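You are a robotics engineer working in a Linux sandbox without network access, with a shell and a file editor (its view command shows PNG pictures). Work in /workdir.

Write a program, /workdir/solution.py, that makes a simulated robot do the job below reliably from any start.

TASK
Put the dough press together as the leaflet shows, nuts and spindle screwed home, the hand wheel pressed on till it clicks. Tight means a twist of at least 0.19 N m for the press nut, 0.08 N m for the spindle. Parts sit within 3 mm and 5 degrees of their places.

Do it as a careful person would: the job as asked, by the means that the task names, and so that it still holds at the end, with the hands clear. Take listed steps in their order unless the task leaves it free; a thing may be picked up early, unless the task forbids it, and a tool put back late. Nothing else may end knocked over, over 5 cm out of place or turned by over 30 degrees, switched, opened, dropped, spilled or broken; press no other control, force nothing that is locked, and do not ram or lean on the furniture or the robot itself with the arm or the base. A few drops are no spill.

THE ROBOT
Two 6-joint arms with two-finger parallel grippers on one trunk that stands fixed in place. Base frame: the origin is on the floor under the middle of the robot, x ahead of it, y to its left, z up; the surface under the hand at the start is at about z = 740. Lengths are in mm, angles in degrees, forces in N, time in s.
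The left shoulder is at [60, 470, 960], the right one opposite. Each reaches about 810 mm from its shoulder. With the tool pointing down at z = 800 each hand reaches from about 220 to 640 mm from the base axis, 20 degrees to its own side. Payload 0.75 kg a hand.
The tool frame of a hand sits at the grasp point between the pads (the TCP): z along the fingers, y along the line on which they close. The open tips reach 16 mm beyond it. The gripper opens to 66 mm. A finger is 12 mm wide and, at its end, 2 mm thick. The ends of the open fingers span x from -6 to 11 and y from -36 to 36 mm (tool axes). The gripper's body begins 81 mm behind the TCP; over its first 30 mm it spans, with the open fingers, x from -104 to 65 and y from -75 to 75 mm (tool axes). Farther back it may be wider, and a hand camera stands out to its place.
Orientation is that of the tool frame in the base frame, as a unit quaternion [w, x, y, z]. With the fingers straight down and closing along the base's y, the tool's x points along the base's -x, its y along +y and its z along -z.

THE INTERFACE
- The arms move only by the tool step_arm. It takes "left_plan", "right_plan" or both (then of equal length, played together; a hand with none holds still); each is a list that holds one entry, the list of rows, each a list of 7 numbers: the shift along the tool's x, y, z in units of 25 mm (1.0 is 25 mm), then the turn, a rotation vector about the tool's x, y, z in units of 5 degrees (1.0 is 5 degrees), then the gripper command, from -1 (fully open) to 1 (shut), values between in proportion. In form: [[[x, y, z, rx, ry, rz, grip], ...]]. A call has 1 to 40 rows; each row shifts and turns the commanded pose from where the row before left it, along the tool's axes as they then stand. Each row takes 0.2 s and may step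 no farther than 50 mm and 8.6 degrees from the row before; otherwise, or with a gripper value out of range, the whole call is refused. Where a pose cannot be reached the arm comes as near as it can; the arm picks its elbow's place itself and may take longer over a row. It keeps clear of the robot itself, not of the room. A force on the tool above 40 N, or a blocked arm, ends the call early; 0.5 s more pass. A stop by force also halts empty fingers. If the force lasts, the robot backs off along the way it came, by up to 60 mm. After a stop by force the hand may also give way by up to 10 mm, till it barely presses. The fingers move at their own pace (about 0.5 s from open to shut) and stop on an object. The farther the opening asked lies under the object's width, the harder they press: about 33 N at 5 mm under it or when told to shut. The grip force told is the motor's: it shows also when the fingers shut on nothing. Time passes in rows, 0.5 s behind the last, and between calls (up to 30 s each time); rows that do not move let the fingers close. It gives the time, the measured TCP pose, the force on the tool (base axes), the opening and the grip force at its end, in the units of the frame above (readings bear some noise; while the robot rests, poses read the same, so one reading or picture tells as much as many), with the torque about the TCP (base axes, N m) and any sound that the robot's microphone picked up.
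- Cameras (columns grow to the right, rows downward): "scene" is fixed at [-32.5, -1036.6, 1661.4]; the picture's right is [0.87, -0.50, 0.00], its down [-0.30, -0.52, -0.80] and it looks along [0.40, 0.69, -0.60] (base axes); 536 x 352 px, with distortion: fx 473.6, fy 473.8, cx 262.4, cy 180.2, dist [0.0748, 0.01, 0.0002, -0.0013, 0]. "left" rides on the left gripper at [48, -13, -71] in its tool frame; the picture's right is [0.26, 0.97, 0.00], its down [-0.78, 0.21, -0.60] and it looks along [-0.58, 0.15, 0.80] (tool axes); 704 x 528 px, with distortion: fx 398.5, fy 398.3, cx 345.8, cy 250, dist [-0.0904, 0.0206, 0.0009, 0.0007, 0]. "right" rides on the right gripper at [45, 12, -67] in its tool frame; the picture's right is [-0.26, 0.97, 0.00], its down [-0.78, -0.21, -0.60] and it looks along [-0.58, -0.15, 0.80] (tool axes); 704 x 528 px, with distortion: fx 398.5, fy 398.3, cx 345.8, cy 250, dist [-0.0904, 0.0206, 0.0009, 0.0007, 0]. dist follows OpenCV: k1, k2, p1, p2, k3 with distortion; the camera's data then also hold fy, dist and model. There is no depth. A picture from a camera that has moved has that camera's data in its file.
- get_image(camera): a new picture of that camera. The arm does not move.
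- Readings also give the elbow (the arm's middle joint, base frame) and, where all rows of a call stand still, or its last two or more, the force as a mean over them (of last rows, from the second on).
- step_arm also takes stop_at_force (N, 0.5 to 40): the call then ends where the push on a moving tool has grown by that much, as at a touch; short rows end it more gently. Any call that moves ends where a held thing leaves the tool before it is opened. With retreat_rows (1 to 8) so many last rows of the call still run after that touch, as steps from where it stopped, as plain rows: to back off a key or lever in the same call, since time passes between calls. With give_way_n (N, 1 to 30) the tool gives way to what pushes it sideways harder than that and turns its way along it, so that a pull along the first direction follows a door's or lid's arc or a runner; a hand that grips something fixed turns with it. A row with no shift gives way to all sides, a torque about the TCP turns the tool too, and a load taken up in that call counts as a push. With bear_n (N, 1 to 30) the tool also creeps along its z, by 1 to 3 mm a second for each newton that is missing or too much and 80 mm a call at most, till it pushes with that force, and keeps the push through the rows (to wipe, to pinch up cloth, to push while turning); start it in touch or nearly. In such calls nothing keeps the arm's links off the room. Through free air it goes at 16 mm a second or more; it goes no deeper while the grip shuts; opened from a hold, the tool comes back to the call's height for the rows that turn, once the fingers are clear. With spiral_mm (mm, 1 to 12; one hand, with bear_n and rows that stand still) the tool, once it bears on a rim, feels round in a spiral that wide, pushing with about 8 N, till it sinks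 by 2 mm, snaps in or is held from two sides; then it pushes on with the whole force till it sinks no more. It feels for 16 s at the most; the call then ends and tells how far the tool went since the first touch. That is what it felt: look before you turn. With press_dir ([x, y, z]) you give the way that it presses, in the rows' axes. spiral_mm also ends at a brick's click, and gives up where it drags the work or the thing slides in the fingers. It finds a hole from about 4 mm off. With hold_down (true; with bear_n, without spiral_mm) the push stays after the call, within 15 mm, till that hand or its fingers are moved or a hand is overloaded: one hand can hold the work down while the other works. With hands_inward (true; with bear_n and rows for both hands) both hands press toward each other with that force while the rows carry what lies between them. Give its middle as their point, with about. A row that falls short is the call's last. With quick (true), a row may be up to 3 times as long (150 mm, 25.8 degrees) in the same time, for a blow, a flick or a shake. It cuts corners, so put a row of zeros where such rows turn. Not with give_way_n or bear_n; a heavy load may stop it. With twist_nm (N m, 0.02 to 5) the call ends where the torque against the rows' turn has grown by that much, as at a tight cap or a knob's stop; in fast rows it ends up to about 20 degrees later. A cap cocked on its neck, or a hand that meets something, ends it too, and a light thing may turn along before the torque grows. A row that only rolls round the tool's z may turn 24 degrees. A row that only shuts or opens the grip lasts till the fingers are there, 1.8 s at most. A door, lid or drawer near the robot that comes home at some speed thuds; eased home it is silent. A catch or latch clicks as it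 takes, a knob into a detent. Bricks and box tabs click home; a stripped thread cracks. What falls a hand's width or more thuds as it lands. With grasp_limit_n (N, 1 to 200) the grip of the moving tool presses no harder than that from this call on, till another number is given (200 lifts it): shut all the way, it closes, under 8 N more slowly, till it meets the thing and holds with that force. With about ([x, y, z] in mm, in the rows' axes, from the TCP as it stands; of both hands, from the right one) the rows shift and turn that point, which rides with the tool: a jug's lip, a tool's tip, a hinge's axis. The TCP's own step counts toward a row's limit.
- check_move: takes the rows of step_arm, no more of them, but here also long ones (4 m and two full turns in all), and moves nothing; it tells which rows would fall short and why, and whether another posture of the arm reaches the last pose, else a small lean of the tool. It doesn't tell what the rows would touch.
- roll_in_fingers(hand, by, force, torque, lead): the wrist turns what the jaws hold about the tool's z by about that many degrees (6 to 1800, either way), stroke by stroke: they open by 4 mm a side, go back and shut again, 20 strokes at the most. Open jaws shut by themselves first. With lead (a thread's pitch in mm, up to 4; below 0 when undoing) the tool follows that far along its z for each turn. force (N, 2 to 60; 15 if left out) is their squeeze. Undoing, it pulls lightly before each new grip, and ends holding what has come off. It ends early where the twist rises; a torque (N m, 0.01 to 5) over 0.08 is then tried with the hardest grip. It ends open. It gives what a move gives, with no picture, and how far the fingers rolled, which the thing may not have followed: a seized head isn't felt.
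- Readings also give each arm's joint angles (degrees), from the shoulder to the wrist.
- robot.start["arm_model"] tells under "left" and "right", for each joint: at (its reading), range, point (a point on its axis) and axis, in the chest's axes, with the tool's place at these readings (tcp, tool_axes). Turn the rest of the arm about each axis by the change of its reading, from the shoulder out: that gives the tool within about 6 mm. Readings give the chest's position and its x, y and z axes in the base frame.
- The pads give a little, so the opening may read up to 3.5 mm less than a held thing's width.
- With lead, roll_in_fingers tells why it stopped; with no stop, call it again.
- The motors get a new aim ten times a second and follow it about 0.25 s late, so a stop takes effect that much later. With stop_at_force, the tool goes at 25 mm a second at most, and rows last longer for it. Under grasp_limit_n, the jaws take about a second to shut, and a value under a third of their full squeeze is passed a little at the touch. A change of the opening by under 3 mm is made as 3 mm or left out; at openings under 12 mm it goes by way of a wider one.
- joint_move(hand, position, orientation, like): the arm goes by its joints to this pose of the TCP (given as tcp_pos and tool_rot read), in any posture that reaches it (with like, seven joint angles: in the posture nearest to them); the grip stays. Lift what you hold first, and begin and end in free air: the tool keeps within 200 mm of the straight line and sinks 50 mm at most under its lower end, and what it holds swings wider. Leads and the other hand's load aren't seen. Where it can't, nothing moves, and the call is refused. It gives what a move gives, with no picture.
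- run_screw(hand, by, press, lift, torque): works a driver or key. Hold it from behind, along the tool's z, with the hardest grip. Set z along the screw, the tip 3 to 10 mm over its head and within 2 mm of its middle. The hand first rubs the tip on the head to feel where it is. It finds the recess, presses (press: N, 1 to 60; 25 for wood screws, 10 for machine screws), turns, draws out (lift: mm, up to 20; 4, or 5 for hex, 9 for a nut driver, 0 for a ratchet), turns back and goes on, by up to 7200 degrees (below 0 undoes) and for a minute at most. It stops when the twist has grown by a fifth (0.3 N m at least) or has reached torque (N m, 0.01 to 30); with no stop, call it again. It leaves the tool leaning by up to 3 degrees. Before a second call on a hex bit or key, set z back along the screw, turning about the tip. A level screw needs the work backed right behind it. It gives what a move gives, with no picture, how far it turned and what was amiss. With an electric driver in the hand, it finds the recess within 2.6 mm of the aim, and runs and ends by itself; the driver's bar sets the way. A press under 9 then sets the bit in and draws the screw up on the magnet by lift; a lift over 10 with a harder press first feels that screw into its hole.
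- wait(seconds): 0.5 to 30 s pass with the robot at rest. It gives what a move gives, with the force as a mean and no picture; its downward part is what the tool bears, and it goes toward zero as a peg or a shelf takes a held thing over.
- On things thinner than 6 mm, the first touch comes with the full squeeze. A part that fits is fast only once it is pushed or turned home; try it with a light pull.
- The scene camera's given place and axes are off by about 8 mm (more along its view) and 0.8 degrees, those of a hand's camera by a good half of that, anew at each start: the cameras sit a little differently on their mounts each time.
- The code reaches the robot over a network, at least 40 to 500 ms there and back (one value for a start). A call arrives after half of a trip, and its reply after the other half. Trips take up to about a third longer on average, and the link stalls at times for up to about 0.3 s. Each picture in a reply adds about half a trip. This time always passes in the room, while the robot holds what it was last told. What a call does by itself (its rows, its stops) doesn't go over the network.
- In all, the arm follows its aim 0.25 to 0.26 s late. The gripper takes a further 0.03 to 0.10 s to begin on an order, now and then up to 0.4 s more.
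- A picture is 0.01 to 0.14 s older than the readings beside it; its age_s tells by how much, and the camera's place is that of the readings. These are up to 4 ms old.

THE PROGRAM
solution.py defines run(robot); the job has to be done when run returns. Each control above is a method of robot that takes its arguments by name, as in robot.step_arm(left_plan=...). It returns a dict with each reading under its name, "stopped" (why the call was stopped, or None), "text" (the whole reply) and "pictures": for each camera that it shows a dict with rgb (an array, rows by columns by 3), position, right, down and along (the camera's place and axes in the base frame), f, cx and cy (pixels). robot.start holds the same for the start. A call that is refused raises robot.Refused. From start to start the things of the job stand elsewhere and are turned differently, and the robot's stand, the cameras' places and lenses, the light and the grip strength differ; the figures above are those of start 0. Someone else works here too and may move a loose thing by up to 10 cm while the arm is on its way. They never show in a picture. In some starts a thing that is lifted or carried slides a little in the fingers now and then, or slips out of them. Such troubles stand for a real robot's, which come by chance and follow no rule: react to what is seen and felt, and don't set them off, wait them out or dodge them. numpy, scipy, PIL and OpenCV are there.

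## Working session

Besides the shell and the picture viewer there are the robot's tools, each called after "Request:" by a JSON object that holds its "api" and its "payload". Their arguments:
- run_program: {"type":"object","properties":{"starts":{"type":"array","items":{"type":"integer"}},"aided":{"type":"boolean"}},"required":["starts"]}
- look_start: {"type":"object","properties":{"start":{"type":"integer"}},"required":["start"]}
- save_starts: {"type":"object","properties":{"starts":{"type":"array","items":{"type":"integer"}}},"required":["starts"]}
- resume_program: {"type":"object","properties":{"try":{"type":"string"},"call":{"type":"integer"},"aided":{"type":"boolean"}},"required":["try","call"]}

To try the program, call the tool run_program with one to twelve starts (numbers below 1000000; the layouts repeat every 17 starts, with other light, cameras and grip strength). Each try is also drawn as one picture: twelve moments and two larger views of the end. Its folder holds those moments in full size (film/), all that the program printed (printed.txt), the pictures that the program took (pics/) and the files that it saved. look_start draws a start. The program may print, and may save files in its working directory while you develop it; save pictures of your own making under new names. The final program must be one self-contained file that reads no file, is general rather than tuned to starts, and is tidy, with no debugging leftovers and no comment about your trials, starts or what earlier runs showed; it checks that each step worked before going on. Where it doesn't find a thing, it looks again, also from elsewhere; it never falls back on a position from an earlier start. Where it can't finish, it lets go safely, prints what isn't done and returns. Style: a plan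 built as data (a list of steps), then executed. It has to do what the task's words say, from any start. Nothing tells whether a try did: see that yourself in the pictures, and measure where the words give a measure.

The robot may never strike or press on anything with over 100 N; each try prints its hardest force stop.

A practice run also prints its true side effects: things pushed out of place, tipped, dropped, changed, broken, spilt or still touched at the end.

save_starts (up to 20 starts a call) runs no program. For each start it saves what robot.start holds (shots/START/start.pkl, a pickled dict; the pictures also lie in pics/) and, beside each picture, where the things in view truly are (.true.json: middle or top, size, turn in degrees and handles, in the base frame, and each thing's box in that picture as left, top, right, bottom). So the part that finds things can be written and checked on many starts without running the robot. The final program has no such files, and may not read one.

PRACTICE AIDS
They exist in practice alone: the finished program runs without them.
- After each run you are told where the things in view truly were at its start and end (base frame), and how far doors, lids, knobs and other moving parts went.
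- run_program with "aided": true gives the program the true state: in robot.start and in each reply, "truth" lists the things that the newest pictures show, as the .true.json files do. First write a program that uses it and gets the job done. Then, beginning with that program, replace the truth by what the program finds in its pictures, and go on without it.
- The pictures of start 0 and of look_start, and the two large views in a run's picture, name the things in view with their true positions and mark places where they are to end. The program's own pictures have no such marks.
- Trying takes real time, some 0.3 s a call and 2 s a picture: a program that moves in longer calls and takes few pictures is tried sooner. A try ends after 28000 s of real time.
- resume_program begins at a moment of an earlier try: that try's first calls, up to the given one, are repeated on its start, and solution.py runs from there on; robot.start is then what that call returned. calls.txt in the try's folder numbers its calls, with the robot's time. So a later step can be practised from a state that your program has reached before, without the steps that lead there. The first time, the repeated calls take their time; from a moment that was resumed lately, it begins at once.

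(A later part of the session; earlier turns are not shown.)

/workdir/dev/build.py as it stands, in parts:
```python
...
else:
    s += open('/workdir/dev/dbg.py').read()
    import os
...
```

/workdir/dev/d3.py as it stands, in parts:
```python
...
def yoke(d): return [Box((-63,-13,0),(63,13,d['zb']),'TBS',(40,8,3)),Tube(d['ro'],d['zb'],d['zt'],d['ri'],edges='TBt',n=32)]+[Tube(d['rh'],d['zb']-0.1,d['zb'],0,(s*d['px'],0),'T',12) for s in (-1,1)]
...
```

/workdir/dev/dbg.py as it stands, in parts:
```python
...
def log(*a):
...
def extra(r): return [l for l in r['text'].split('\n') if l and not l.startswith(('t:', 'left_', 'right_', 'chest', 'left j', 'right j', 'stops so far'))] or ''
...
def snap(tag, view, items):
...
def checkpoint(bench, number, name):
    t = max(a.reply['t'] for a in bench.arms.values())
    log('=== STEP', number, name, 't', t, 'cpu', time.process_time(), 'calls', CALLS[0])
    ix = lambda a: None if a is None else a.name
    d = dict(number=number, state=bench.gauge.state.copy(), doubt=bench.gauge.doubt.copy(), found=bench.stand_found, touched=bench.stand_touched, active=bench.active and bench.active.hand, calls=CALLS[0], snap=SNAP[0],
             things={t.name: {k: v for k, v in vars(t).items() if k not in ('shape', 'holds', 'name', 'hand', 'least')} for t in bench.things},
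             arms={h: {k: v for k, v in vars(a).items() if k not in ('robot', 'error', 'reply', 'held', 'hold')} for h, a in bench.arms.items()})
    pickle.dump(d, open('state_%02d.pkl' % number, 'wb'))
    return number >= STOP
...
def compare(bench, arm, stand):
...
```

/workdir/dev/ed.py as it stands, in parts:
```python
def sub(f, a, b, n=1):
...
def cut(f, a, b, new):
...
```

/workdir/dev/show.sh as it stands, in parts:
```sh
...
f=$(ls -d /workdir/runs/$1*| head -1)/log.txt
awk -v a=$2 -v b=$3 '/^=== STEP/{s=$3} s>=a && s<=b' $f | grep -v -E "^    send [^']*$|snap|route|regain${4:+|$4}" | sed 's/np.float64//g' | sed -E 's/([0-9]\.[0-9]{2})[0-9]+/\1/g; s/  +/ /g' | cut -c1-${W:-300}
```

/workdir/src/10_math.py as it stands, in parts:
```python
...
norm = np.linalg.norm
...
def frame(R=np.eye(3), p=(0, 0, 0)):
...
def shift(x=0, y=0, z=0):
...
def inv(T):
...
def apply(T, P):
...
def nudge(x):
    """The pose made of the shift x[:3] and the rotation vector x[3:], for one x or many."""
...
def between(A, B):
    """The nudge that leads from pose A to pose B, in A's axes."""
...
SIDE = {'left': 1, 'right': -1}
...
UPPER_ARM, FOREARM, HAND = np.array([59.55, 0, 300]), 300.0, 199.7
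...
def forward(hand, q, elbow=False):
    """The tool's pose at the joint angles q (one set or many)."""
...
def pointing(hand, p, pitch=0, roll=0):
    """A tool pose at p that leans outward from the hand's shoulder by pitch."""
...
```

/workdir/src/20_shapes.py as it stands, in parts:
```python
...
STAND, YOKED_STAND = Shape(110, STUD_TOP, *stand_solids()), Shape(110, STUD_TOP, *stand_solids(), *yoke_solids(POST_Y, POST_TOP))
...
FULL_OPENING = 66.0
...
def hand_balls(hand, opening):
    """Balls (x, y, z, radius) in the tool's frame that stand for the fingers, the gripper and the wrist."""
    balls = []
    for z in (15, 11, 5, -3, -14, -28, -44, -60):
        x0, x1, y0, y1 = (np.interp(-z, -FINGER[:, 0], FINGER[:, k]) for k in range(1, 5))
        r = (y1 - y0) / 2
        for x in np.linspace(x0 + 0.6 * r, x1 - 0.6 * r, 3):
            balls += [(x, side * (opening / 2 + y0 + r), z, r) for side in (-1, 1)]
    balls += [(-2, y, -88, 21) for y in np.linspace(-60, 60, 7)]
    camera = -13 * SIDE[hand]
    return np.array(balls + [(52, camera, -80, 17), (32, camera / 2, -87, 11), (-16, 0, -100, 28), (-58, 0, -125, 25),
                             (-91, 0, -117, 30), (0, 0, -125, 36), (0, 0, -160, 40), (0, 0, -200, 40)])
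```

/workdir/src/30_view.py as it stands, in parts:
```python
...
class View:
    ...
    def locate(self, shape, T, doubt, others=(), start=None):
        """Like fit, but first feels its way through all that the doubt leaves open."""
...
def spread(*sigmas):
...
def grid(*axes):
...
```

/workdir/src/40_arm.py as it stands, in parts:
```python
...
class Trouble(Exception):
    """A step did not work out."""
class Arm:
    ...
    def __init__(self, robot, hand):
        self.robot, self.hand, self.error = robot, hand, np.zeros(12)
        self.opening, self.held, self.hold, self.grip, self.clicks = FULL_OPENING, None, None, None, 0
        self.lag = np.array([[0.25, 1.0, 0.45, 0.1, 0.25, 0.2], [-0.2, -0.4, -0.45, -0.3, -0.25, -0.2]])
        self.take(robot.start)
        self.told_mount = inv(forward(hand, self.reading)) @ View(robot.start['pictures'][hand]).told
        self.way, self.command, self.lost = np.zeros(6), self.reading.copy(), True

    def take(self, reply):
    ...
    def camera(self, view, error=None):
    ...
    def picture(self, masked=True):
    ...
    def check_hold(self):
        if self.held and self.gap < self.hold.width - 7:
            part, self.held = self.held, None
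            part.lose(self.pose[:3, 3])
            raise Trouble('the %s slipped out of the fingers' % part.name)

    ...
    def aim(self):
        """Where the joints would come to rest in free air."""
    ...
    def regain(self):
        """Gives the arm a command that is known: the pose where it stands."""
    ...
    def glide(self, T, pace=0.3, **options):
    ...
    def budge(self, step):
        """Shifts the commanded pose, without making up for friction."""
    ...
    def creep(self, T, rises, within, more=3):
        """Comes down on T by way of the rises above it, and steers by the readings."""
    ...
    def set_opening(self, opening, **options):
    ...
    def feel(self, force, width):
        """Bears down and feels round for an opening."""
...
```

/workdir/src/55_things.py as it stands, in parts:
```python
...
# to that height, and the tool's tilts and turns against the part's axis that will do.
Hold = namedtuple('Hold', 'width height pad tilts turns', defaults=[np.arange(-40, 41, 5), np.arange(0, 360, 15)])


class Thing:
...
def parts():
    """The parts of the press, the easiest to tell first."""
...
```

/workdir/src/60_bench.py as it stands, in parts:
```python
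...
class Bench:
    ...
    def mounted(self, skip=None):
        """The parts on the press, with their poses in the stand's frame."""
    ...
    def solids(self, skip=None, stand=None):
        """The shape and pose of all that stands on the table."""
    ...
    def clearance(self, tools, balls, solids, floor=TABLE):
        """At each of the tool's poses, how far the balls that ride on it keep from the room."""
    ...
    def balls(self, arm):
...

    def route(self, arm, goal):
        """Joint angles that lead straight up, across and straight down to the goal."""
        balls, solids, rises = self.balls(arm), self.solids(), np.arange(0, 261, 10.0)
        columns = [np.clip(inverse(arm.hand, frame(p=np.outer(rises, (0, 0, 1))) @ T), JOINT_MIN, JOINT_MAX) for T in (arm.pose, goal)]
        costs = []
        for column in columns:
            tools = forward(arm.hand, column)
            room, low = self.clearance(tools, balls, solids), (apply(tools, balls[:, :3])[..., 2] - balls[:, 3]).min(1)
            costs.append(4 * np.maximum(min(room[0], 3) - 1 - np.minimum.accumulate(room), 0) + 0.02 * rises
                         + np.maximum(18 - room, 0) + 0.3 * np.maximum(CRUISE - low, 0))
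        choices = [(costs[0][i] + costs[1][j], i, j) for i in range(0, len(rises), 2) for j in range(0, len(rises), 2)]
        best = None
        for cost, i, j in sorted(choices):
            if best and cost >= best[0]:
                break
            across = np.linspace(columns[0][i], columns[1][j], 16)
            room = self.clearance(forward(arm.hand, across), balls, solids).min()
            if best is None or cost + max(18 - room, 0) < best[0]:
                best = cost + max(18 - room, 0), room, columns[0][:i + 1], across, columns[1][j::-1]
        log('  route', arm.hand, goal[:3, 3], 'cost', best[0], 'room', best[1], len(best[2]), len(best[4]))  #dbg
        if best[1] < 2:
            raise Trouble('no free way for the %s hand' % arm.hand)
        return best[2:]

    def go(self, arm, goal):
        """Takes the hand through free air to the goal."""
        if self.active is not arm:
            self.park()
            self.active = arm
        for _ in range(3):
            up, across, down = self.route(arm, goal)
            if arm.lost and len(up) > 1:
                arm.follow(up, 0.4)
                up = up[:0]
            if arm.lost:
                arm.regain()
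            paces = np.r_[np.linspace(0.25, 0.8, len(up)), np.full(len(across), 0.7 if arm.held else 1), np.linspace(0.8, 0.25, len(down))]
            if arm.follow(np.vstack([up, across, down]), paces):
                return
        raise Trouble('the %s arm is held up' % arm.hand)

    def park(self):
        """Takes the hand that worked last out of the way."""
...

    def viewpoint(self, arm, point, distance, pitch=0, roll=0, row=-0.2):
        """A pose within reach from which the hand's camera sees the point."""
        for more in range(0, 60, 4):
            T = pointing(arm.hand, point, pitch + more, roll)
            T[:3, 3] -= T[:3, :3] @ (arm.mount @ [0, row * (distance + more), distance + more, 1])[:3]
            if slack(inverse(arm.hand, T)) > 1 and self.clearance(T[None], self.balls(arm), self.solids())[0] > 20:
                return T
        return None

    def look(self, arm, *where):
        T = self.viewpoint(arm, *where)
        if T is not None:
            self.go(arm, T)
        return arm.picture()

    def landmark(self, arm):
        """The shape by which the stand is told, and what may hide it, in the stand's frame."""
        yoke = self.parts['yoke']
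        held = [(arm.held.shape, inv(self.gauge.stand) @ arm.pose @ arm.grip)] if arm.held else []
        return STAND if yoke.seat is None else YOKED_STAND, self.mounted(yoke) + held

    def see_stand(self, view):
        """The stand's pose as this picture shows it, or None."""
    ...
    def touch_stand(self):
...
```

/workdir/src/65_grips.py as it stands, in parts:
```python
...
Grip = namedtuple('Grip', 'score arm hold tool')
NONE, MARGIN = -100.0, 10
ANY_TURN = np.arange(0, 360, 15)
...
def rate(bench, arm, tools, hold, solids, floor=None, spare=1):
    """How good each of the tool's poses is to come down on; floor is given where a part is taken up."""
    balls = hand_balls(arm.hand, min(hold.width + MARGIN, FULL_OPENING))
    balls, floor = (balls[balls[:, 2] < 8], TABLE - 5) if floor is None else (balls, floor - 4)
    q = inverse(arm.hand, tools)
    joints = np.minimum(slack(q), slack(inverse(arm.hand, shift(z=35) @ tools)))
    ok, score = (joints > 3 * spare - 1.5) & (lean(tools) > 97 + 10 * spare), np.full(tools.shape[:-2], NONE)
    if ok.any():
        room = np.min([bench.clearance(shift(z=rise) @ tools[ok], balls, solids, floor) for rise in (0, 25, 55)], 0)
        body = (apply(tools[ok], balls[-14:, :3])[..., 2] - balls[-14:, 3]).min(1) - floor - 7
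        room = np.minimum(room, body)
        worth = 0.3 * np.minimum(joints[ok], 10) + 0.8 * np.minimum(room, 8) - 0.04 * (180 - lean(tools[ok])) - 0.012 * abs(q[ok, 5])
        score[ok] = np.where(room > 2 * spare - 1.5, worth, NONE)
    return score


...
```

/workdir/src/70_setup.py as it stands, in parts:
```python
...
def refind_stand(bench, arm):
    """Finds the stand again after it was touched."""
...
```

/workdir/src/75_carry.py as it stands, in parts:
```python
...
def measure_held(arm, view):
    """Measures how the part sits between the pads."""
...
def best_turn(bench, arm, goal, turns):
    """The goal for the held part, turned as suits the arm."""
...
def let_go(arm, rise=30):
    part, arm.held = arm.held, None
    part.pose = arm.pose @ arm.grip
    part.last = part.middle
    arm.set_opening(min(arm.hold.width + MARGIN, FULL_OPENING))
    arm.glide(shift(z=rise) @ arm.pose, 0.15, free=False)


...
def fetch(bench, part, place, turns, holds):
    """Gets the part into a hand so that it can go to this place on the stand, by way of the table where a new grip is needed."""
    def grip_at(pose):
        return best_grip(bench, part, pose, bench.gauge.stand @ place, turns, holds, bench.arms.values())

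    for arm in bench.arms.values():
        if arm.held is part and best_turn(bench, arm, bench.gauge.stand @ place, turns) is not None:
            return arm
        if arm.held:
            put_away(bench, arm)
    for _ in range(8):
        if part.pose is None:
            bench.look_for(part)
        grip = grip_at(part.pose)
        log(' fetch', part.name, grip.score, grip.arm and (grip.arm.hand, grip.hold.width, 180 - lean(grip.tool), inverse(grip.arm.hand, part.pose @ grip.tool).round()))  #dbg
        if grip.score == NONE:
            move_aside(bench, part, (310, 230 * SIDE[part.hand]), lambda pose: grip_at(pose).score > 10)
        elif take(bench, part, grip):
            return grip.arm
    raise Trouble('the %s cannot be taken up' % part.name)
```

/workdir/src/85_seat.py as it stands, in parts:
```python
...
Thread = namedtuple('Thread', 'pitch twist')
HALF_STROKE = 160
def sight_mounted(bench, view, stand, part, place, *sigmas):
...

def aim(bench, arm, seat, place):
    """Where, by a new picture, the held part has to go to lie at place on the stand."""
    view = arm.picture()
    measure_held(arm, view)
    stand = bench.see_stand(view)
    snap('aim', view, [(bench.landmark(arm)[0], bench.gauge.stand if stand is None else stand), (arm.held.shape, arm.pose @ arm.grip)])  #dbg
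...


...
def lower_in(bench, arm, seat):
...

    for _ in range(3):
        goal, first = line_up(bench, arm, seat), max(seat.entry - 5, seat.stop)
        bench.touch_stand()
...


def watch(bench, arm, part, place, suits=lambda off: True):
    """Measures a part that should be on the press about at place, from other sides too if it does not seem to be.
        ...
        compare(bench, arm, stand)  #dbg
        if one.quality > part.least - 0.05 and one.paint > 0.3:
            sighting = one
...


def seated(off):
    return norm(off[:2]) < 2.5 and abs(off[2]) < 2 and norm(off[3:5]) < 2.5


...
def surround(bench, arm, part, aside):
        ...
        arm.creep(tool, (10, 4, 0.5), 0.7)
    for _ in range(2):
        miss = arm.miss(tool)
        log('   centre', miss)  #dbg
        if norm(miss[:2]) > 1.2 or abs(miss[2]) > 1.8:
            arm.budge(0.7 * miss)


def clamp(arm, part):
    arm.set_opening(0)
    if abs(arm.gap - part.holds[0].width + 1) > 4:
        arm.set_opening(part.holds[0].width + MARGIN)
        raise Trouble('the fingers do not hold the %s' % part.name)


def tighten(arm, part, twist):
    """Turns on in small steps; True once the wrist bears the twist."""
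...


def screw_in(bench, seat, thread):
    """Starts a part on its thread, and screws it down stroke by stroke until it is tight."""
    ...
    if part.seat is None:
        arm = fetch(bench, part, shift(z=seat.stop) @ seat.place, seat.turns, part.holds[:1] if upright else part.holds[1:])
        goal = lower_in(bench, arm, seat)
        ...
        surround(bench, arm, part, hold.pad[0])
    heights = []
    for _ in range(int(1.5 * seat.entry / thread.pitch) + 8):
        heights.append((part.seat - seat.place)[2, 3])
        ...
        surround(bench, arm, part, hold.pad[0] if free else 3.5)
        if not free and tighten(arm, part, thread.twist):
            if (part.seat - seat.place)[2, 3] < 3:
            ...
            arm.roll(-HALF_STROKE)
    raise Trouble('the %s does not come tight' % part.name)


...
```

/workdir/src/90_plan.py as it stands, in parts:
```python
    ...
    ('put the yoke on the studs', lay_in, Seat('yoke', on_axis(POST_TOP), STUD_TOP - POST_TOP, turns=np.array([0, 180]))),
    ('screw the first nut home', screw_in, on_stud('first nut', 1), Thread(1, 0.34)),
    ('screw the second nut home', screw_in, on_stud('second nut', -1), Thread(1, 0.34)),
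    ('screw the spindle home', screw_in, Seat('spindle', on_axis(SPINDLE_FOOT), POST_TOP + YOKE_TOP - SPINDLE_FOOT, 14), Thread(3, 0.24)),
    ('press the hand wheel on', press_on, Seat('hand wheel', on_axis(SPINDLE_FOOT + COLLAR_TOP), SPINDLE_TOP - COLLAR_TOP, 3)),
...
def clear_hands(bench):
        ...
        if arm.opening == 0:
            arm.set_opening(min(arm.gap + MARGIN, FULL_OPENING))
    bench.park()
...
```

```bash
cd /workdir/dev; cat ed.py; grep -n "active\|park" ../src/*.py dbg.py | cut -c1-170; grep -h "  watch" ../runs/017*/log.txt | sed 's/np.float64//g' | grep -v -E "nut|spindle" | sed -E 's/([0-9]\.[0-9]{2})[0-9]+/\1/g; s/  +/ /g' | sort -k2,3 | cut -c1-110
```

```text
def sub(f, a, b, n=1):
    p = '/workdir/src/' + f; s = open(p).read()
    assert s.count(a) >= 1, (f, a)
    open(p, 'w').write(s.replace(a, b) if n == 0 else s.replace(a, b, n))
def cut(f, a, b, new):
    p = '/workdir/src/' + f; s = open(p).read()
    i = s.index(a); j = len(s) if b is None else s.index(b, i)
    open(p, 'w').write(s[:i] + new + s[j:])
../src/60_bench.py:13:        self.robot, self.active = robot, None
../src/60_bench.py:83:        if self.active is not arm:
../src/60_bench.py:84:            self.park()
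../src/60_bench.py:85:            self.active = arm
../src/60_bench.py:98:    def park(self):
../src/60_bench.py:100:        if self.active:
../src/60_bench.py:101:            self.go(self.active, pointing(self.active.hand, (320, 430 * SIDE[self.active.hand], 1020)))
../src/60_bench.py:102:            self.active = None
../src/60_bench.py:182:            arm = self.active or self.arms[part.hand]
../src/70_setup.py:20:        bench.active = arm
../src/70_setup.py:21:        bench.park()
../src/90_plan.py:49:    bench.park()
dbg.py:28:    d = dict(number=number, state=bench.gauge.state.copy(), doubt=bench.gauge.doubt.copy(), found=bench.stand_found, touched=bench.stand_touched, active=bench.a
dbg.py:50:    bench.gauge.state[:], bench.gauge.doubt, bench.stand_found, bench.active = d['state'], d['doubt'], d['found'], bench.arms.get(d['active'])
 watch barrel (0.75, 1, 1.75, 145.17) [ 0.59 -0.57 0.48 -0.01 0.12 0. ] z 66.28 tcp [ -3.49 31.59 153.59]
 watch barrel (0.82, 1, 1.82, 149.04) [ 0.58 0.23 1.09 0.07 -0.11 -0. ] z 66.89 tcp [ -5.04 28.4 151.16]
 watch barrel (0.85, 1, 1.85, 150.55) [ 0.38 -1.15 1.1 -0.02 0.11 -0. ] z 66.9 tcp [ 4.98 29.28 146.9 ]
 watch barrel (0.86, 1, 1.86, 153.52) [ 0.84 -0.76 0.86 0.18 -0.08 -0. ] z 66.66 tcp [ -3.03 31.18 150.13]
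 watch barrel (0.87, 1, 1.87, 150.96) [ 0.81 0.12 0.82 -0.01 -0.01 -0. ] z 66.62 tcp [ -1.66 27.49 145.16]
 watch barrel (0.88, 1, 1.88, 134.40) [ 0.54 -0.04 0.99 0.07 -0.1 -0. ] z 66.79 tcp [ -3.77 28.78 145.58]
 watch hand wheel (0.73, (0.82), (1.42), 160.0) [-0.16 0. 0.57 -0.08 -0.23 -0.27] z 178.03 tcp [ 1.32 28.73 23
 watch noodle die (0.75, (0.93), (1.69), 186.28) [ 0.24 -0.65 0.15 0.03 0.46 -0. ] z 54.95 tcp [ -2.37 29.95 1
 watch noodle die (0.78, (0.94), (1.72), 185.82) [ 0.25 -0.15 0.14 0.18 0.28 -0. ] z 54.94 tcp [ 5.49 31.87 11
 watch noodle die (0.80, (0.93), (1.74), 186.04) [ 0.33 -0.85 0.42 0.06 0.51 -0. ] z 55.22 tcp [ -2.89 28.1 11
 watch noodle die (0.87, (0.94), (1.81), 188.18) [ 0.17 -0.56 0.44 0.2 0.28 -0. ] z 55.24 tcp [ -0.37 33.6 118
 watch noodle die (0.87, (0.94), (1.82), 187.34) [ 0.55 -0.6 0.26 0.02 0.02 -0. ] z 55.06 tcp [ -1.62 29.39 11
 watch noodle die (0.90, (0.94), (1.84), 185.74) [ 0.94 -0.14 0.3 -0.08 -0.09 -0. ] z 55.1 tcp [ -8.05 17.77 1
 watch piston (0.64, (0.35), (0.55), 47.97) [-0.07 -1.18 1.3 -0.03 -0.08 0. ] z 72.1 tcp [ 64.24 63.18 189.81]
 watch piston (0.64, (0.38), (0.72), 43.65) [ 0.26 0.25 1.38 -0.39 -0.05 -0. ] z 72.18 tcp [ 79.14 24.69 182.1
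 watch piston (0.67, (0.55), (0.74), 61.22) [-0.27 0.05 2.09 -0.11 0.01 -0. ] z 72.89 tcp [ 2.36 30.04 176.55]
 watch piston (0.69, (0.45), (0.63), 56.66) [ 0.11 -1.03 3.92 0.05 0.1 -0. ] z 74.72 tcp [ -2.23 29.37 187.08]
 watch piston (0.70, (0.40), (0.65), 70.05) [ 0.06 -0.52 2.56 0.17 -0.61 -0. ] z 73.36 tcp [ -2.21 27.39 182.2
 watch piston (0.70, (0.54), (0.70), 57.24) [ 0.92 0.58 3.16 0.41 -0.01 -0. ] z 73.96 tcp [ -5.76 30.8 187.57]
 watch piston (0.71, (0.32), (0.97), 40.39) [ 0.19 -0.04 1.45 -0.45 0.06 0. ] z 72.25 tcp [ 83.66 52.72 179.9 
 watch piston (0.71, (0.39), (0.63), 54.02) [ 0.16 -0.49 1.86 -0.08 -0.68 -0. ] z 72.66 tcp [ 23.14 69.08 189.
 watch piston (0.72, (0.44), (0.85), 39.74) [-0.05 -0.34 0.73 -0.86 -0.26 -0. ] z 71.53 tcp [-55. 70.03 182.78
 watch piston (0.78, (0.43), (0.67), 59.88) [ 0.61 0.26 3.53 0.11 -0.21 -0. ] z 74.33 tcp [ -1.25 29.21 185.32
 watch ribbon die (0.71, (0.75), (1.23), 167.48) [ 0.61 0.08 -0.23 -0.16 -0.18 -0. ] z 13.77 tcp [ -1.17 -39.4
 watch ribbon die (0.74, (0.95), (1.65), 151.0) [-0.34 -0.24 0.13 -0.11 0.23 0. ] z 14.13 tcp [ -1.61 -43.85 7
 watch ribbon die (0.80, (0.90), (1.64), 180.12) [ 0.11 -0.86 0.7 0.19 -0.28 -0. ] z 14.7 tcp [ -5.38 -46.35 7
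 watch ribbon die (0.84, (0.94), (1.73), 172.0) [-0.59 0.49 0.15 -0.08 -0.1 -0. ] z 14.15 tcp [ 0.58 -41.42 77
 watch ribbon die (0.86, (0.95), (1.66), 186.67) [ 0.29 -0.5 0.68 0.14 -0.04 -0. ] z 14.68 tcp [ -0.29 -42.32 
 watch ribbon die (0.87, (0.95), (1.74), 181.99) [-0.12 -0.8 0.51 0.24 -0.03 -0. ] z 14.51 tcp [ -5.01 -37.72 
 watch yoke (0.81, (0.87), (1.68), 186.98) [ 0.06 -0.01 0.04 -0.19 -0.21 -0.04] z 142.35 tcp [ 3.98 32.74 197.
 watch yoke (0.82, (0.93), (1.76), 231.74) [ 0.02 -0.04 -0.03 -0.21 -0.02 0.1 ] z 142.27 tcp [ -2.95 33.38 217
 watch yoke (0.82, (0.94), (1.76), 232.85) [ 0.01 -0.09 -0.21 0.14 0.09 0.19] z 142.09 tcp [ 0.92 31.06 216.06
 watch yoke (0.83, (0.91), (1.75), 187.50) [-0.09 0.04 -0.13 0.35 0.07 0.02] z 142.18 tcp [ 4.01 29.39 206.57]
 watch yoke (0.87, (0.93), (1.80), 227.71) [-0.03 0.11 0.17 0.07 0.07 0.03] z 142.47 tcp [ -1.05 29.85 220.59]
```

```bash
cd /workdir/dev; cat > e20.py <<'E'
from ed import *
sub('20_shapes.py', '''(0, 0, -160, 40), (0, 0, -200, 40)])
''', '''(0, 0, -160, 40), (0, 0, -200, 40)])


class Limb:
    """A hand and its forearm as a thing in the room, made of balls in the base frame."""
    radius = height = 2000

    def __init__(self, hand, q, balls):
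        tool, elbow = forward(hand, q, elbow=True)
        self.middles = np.vstack([apply(tool, balls[:, :3]), np.linspace(apply(tool, (0, 0, -HAND)), elbow, 8)])
        self.radii = np.r_[balls[:, 3], [40] * 8]

    def hides(self, P, eye, grow):
        D, toward = (eye - P)[:, None], self.middles - P[:, None]
        share = np.clip((toward * D).sum(2) / (D * D).sum(2), 0, 1)
        return (norm(toward - share[..., None] * D, axis=2) < self.radii + grow).any(1)

    def distance(self, P):
        """Less than the true distance by 20 mm, since the arms' places are known only roughly."""
        return (norm(P[..., None, :] - self.middles, axis=-1) - self.radii).min(-1) - 20
''')
sub('40_arm.py', "self.way, self.command, self.lost = np.zeros(6), self.reading.copy(), True\n",
 "self.way, self.command, self.lost, self.parked = np.zeros(6), self.reading.copy(), True, False\n")
sub('40_arm.py', "            part, self.held = self.held, None\n", "            part, self.held, self.opening = self.held, None, self.hold.opening\n")
sub('55_things.py', '''Hold = namedtuple('Hold', 'width height pad tilts turns', defaults=[np.arange(-40, 41, 5), np.arange(0, 360, 15)])
''', '''Hold = namedtuple('Hold', 'width height pad tilts turns', defaults=[np.arange(-40, 41, 5), np.arange(0, 360, 15)])
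Hold.opening = property(lambda hold: min(hold.width + 10, FULL_OPENING))
''')
sub('65_grips.py', "NONE, MARGIN = -100.0, 10", "NONE = -100.0")
sub('65_grips.py', "min(hold.width + MARGIN, FULL_OPENING)", "hold.opening")
sub('75_carry.py', "min(hold.width + MARGIN, FULL_OPENING)", "hold.opening", 0)
sub('75_carry.py', "min(arm.hold.width + MARGIN, FULL_OPENING)", "arm.hold.opening", 0)
sub('85_seat.py', "part.holds[0].width + MARGIN", "part.holds[0].opening", 0)
sub('85_seat.py', "hold.width + MARGIN", "hold.opening", 0)
sub('90_plan.py', "arm.gap + MARGIN", "arm.gap + 10")
sub('90_plan.py', "    bench.park()\n", "    for arm in bench.arms.values():\n        bench.park(arm)\n")
sub('70_setup.py', "        bench.active = arm\n        bench.park()\n", "        bench.park(arm)\n")
sub('70_setup.py', "        arm.regain()\n", "        arm.regain()\n        arm.parked = False\n")
sub('60_bench.py', "self.robot, self.active = robot, None", "self.robot = robot")
sub('60_bench.py', '''    def route(self, arm, goal):''', '''    def other(self, arm):
        return next(one for one in self.arms.values() if one is not arm)

    def limb(self, arm):
        return Limb(arm.hand, arm.q, self.balls(arm)), np.eye(4)

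    def obstacles(self, arm):
        return self.solids() + ([] if self.other(arm).parked else [self.limb(self.other(arm))])

    def route(self, arm, goal):''')
sub('60_bench.py', "self.balls(arm), self.solids(), np.arange(0, 261", "self.balls(arm), self.obstacles(arm), np.arange(0, 261")
cut('60_bench.py', "    def go(self, arm, goal):", "        for _ in range(3):\n            up,", '''    def go(self, arm, goal, alone=True):
        """Takes the hand through free air to the goal, as a rule with the other hand out of the way."""
        if alone:
            self.park(self.other(arm))
        arm.parked = False
''')
cut('60_bench.py', "    def park(self):", "    def viewpoint", '''    def park(self, arm):
        if not arm.parked:
            self.go(arm, pointing(arm.hand, (320, 430 * SIDE[arm.hand], 1020)), alone=False)
            arm.parked, arm.opening = True, 0 if arm.held else FULL_OPENING

''')
sub('60_bench.py', "self.clearance(T[None], self.balls(arm), self.solids())[0] > 20", "self.clearance(T[None], self.balls(arm), self.obstacles(arm))[0] > 20")
sub('60_bench.py', '''    def look(self, arm, *where):
''', '''    def look(self, arm, *where):
        self.park(self.other(arm))
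''')
sub('60_bench.py', "arm = self.active or self.arms[part.hand]", "arm = min((self.arms[hand] for hand in hands), key=lambda one: one.parked)")
sub('60_bench.py', '''        held = [(arm.held.shape, inv(self.gauge.stand) @ arm.pose @ arm.grip)] if arm.held else []
        return STAND if yoke.seat is None else YOKED_STAND, self.mounted(yoke) + held
''', '''        hiding = [(one.held.shape, one.pose @ one.grip) for one in self.arms.values() if one.held]
        hiding += [] if self.other(arm).parked else [self.limb(self.other(arm))]
        hiding = [(shape, inv(self.gauge.stand) @ pose) for shape, pose in hiding]
        return STAND if yoke.seat is None else YOKED_STAND, self.mounted(yoke) + hiding
''')
cut('85_seat.py', "def aim(bench", "def watch(", '''def aim(bench, arm, seat):
    """Where the stand is against the held part, by the hand's own camera; None if that does not show it well."""
    view = arm.picture()
    stand = bench.see_stand(view) if measure_held(arm, view) and -0.38 < arm.grip[0, 2] < 0.5 else None
    snap('aim', view, [(bench.landmark(arm)[0], bench.gauge.stand if stand is None else stand), (arm.held.shape, arm.pose @ arm.grip)])  #dbg
    if stand is not None and seat.base:
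        base = bench.parts[seat.base]
        sighting = sight_mounted(bench, view, stand, base, base.seat, 0.5, 0.5, 0.4)
        log('  base', base.name, sighting[1:], between(stand @ base.seat, sighting.pose))  #dbg
        if sighting.quality > base.least:
            stand[:2, 3] += (sighting.pose - stand @ base.seat)[:2, 3]
    if stand is not None: compare(bench, arm, stand)  #dbg
    return stand


def side_views(bench, arm):
    """Poses from which the other hand's camera sees the held part: the best one first, then those that look another way."""
    helper, held, limb = bench.other(arm), arm.pose @ arm.grip, bench.limb(arm)[0]
    rim, left, chosen = apply(held, arm.held.shape.rim[::3]), [], []
    for pitch, roll in grid((0, 25, 45), range(-100, 101, 25)):
        T = bench.viewpoint(helper, rim.mean(0), 185, pitch, roll)
        if T is not None:
            eye = (T @ helper.mount)[:3, 3]
            hidden = np.any([limb.hides(rim, eye, -1.5)] + [shape.hides(apply(inv(pose), rim), apply(inv(pose), eye), -1)
                                                           for shape, pose in bench.solids()[-9:]], 0).mean()
            left.append((hidden + norm(eye - held[:3, 3]) / 500 - pitch / 400, T, (eye - held[:3, 3]) / norm(eye - held[:3, 3])))
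    while left and len(chosen) < 4:
        costs = [cost + sum((way @ other) ** 4 for _, _, other in chosen) for cost, _, way in left]
        chosen.append(left.pop(int(np.argmin(costs))))
    log('  side views', len(left), [(round(c, 2), w.round(2).tolist()) for c, _, w in chosen])  #dbg
    return [T for _, T, _ in chosen]


def aim_by_helper(bench, arm, count):
    """Where the stand is against the held part, by so many pictures of the other hand's camera; None if they do not show it."""
    part, helper, believed = arm.held, bench.other(arm), arm.pose @ arm.grip
    pose, doubt = inv(bench.gauge.stand) @ believed, spread([3] * 3, [2] * 3)
    for T in [None] * (not helper.parked) + side_views(bench, arm):
        if T is not None:
            bench.go(helper, T, alone=False)
        view = helper.picture()
        stand = bench.see_stand(view)
        if stand is None:
            continue
        T, limb = inv(helper.camera(view)) @ stand, bench.limb(arm)[0]
        others = [(shape, T @ seat) for shape, seat in [(STAND, np.eye(4)), *bench.mounted(), (limb, pose @ inv(believed))]]
        match = view.locate(part.shape, T @ pose, doubt, others)
        log('  helper', match.quality, match.seen, between(pose, inv(T) @ match.pose))  #dbg
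        snap('helper', view, [(bench.landmark(arm)[0], stand), (part.shape, helper.camera(view) @ match.pose)])  #dbg
        if match.quality > 0.45 and match.seen > 15:
            along = np.r_[inv(match.pose)[:3, 3] / 50, 0, 0, 0]
            noise = 4 * np.linalg.inv(match.information + 1e-4 * np.eye(6)) + np.outer(along, along) + spread([0.3] * 6)
            gain = doubt @ np.linalg.inv(doubt + noise)
            pose, doubt, count = pose @ nudge(gain @ between(pose, inv(T) @ match.pose)), doubt - gain @ doubt, count - 1
            if not count:
                compare(bench, arm, believed @ inv(pose))  #dbg
                return believed @ inv(pose)
    return None


def line_up(bench, arm, seat):
    """Brings the held part to just above its seat's entry, and gives its pose in the stand's frame and its goal."""
    goal = best_turn(bench, arm, shift(z=seat.stop) @ bench.gauge.stand @ seat.place, seat.turns)
    if goal is None:
        raise Trouble('the %s cannot be brought to its place in this grip' % seat.part)
    place = inv(bench.gauge.stand) @ shift(z=-seat.stop) @ goal

    def hover(stand, rise):
        return shift(z=seat.entry + rise) @ stand @ place @ inv(arm.grip)

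    bench.go(arm, hover(bench.gauge.stand, 30))
    for last in (False, True):
        stand = aim(bench, arm, seat)
        if stand is None and (last or bench.stand_touched):
            stand = aim_by_helper(bench, arm, 2)
        if stand is None and bench.stand_touched:
            refind_stand(bench, bench.other(arm))
            return line_up(bench, arm, seat)
        stand = bench.gauge.stand if stand is None else stand
        if not last or norm(between(arm.pose, hover(stand, 14))[3:]) > 1.5:
            arm.glide(hover(stand, 14 - 3 * last), 0.1)
    arm.creep(hover(stand, 0), (7, 4, 2.5), 0.45)
    return place, stand @ place


def short_of(arm, goal):
    return (arm.pose @ arm.grip - goal)[2, 3]


def lower_in(bench, arm, seat):
    """Lowers the held part into its guide, and gives its goal."""
    def sink(height):
        miss = arm.miss(shift(z=height) @ goal @ inv(arm.grip))
        arm.budge(np.r_[0.6 * miss[:2], miss[2] - 2.5])
        log('  sunk', seat.entry, between(goal, arm.pose @ arm.grip), arm.reply[arm.hand + '_contact_force'])  #dbg

    def entered():
        stand = aim(bench, arm, seat) if bench.other(arm).parked else aim_by_helper(bench, arm, 1)
        off = between(goal if stand is None else stand @ place, arm.pose @ arm.grip)
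        log('  entered', stand is not None, off)  #dbg
        return norm(off[:2]) < 3.5 and off[2] < seat.entry - min(2.5, seat.entry / 4) and norm(off[3:5]) < 7

    for _ in range(4):
        place, goal = line_up(bench, arm, seat)
        sink(max(seat.entry - 5, seat.stop))
        bench.touch_stand()
        if short_of(arm, goal) > seat.entry - 2.3:
            arm.feel(6, 4)
            log('  felt', seat.entry, between(goal, arm.pose @ arm.grip), arm.reply[arm.hand + '_contact_force'], extra(arm.reply))  #dbg
        if entered():
            if short_of(arm, goal) > seat.stop + 2:
                sink(seat.stop)
            if short_of(arm, goal) < (seat.entry + seat.stop) / 2 + 1:
                bench.park(bench.other(arm))
                return goal
        arm.glide(shift(z=seat.entry + 15 - short_of(arm, goal)) @ arm.pose, 0.1, free=False)
    raise Trouble('the %s does not go in' % seat.part)


''')
sub('85_seat.py', "if one.quality > part.least - 0.05 and one.paint > 0.3:", "if one.quality > max(part.least - 0.05, 0.45) and one.paint > 0.2:")
sub('85_seat.py', "abs(off[2]) < 2 and", "abs(off[2]) < 2.6 and")
cut('85_seat.py', "    for _ in range(2):\n        miss = arm.miss(tool)", "def clamp", '''    for _ in range(2):
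        miss = arm.miss(tool)
        log('   centre', miss)  #dbg
        if norm(miss[:2]) > 12:
            raise Trouble('the fingers do not get round the %s' % part.name)
        if norm(miss[:2]) > 1.2 or abs(miss[2]) > 1.8:
            arm.budge(0.7 * miss)


''')
cut('85_seat.py', "def tighten(", "def screw_in", '''def tighten(arm, part, enough):
    """Turns on in small steps, until the twist is enough or the pads slip; gives the twist that the wrist bore."""
    clamp(arm, part)
    twists, most = [0, 0], 0
    for _ in range(10):
        arm.roll(1.5 if twists[-1] > enough - 0.05 else 3)
        twists.append(arm.twist)
        log('  tighten', 'twist', round(arm.twist, 3), 'rolled', arm.rolled, 'lag', arm.reading - arm.command, arm.gap, extra(arm.reply))  #dbg
        most = max(most, np.mean(twists[-3:]))
        if most > enough or np.mean(twists[-2:]) < most - 0.06:
            break
    arm.set_opening(part.holds[0].opening)
    return most


''')
sub('85_seat.py', "    heights = []\n", "    heights, twists = [], []\n")
cut('85_seat.py', "        if not free and tighten", "    raise Trouble('the %s does not come tight", '''        if free:
            continue
        twists.append(tighten(arm, part, thread.twist + 0.13))
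        if (part.seat - seat.place)[2, 3] > 3.5 and twists.pop() > 0.18:
            arm.roll(-arm.rolled)
            clamp(arm, part)
            arm.roll(-HALF_STROKE)
        elif twists and max(twists) > thread.twist + (0.13, 0.06, 0.03, 0)[min(len(twists), 4) - 1]:
            arm.glide(shift(z=40) @ arm.pose, 0.15, free=False)
            bench.touch_stand()
            watch(bench, arm, part, seat.place, seated)
            part.seat = seat.place
            return
''')
sub('85_seat.py', "part.holds[:1] if upright else part.holds[1:])", "part.holds[:1] if upright else part.holds[1:2])")
sub('90_plan.py', "Thread(1, 0.34)", "Thread(1, 0.19)", 0)
sub('90_plan.py', "Thread(3, 0.24)", "Thread(3, 0.08)", 0)
E
python e20.py && python - <<'E'
s=open('/workdir/dev/dbg.py').read()
s=s.replace("active=bench.active and bench.active.hand, ","").replace("bench.gauge.doubt, bench.stand_found, bench.active = d['state'], d['doubt'], d['found'], bench.arms.get(d['active'])","bench.gauge.doubt, bench.stand_found = d['state'], d['doubt'], d['found']\n    if 'active' in d:\n        for h, a in bench.arms.items(): a.parked = h != d['active']")
open('/workdir/dev/dbg.py','w').write(s)
E
cd ..; python dev/build.py; grep -n "MARGIN" src/*.py; cat runs/017_start34/calls.txt | head -3
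```

```text
2047 lines
1 1.0 s joint_move
2 2.1 s step_arm
3 5.5 s step_arm
```

```bash
cd /workdir; wc -l src/* ; ls runs | tail -20
```

```text
  152 src/10_math.py
  252 src/20_shapes.py
  194 src/30_view.py
  205 src/40_arm.py
  116 src/50_gauge.py
   88 src/55_things.py
  203 src/60_bench.py
   46 src/65_grips.py
   65 src/70_setup.py
  146 src/75_carry.py
  156 src/80_stand.py
  291 src/85_seat.py
   61 src/90_plan.py
 1975 total
010_start29
010_start30
010_start31
010_start32
010_start33
011_start0
011_start7
012_start3
013_start3
014_start14
014_start2
014_start7
015_start14
016_start14
017_start34
017_start35
017_start36
017_start37
017_start38
017_start39
```

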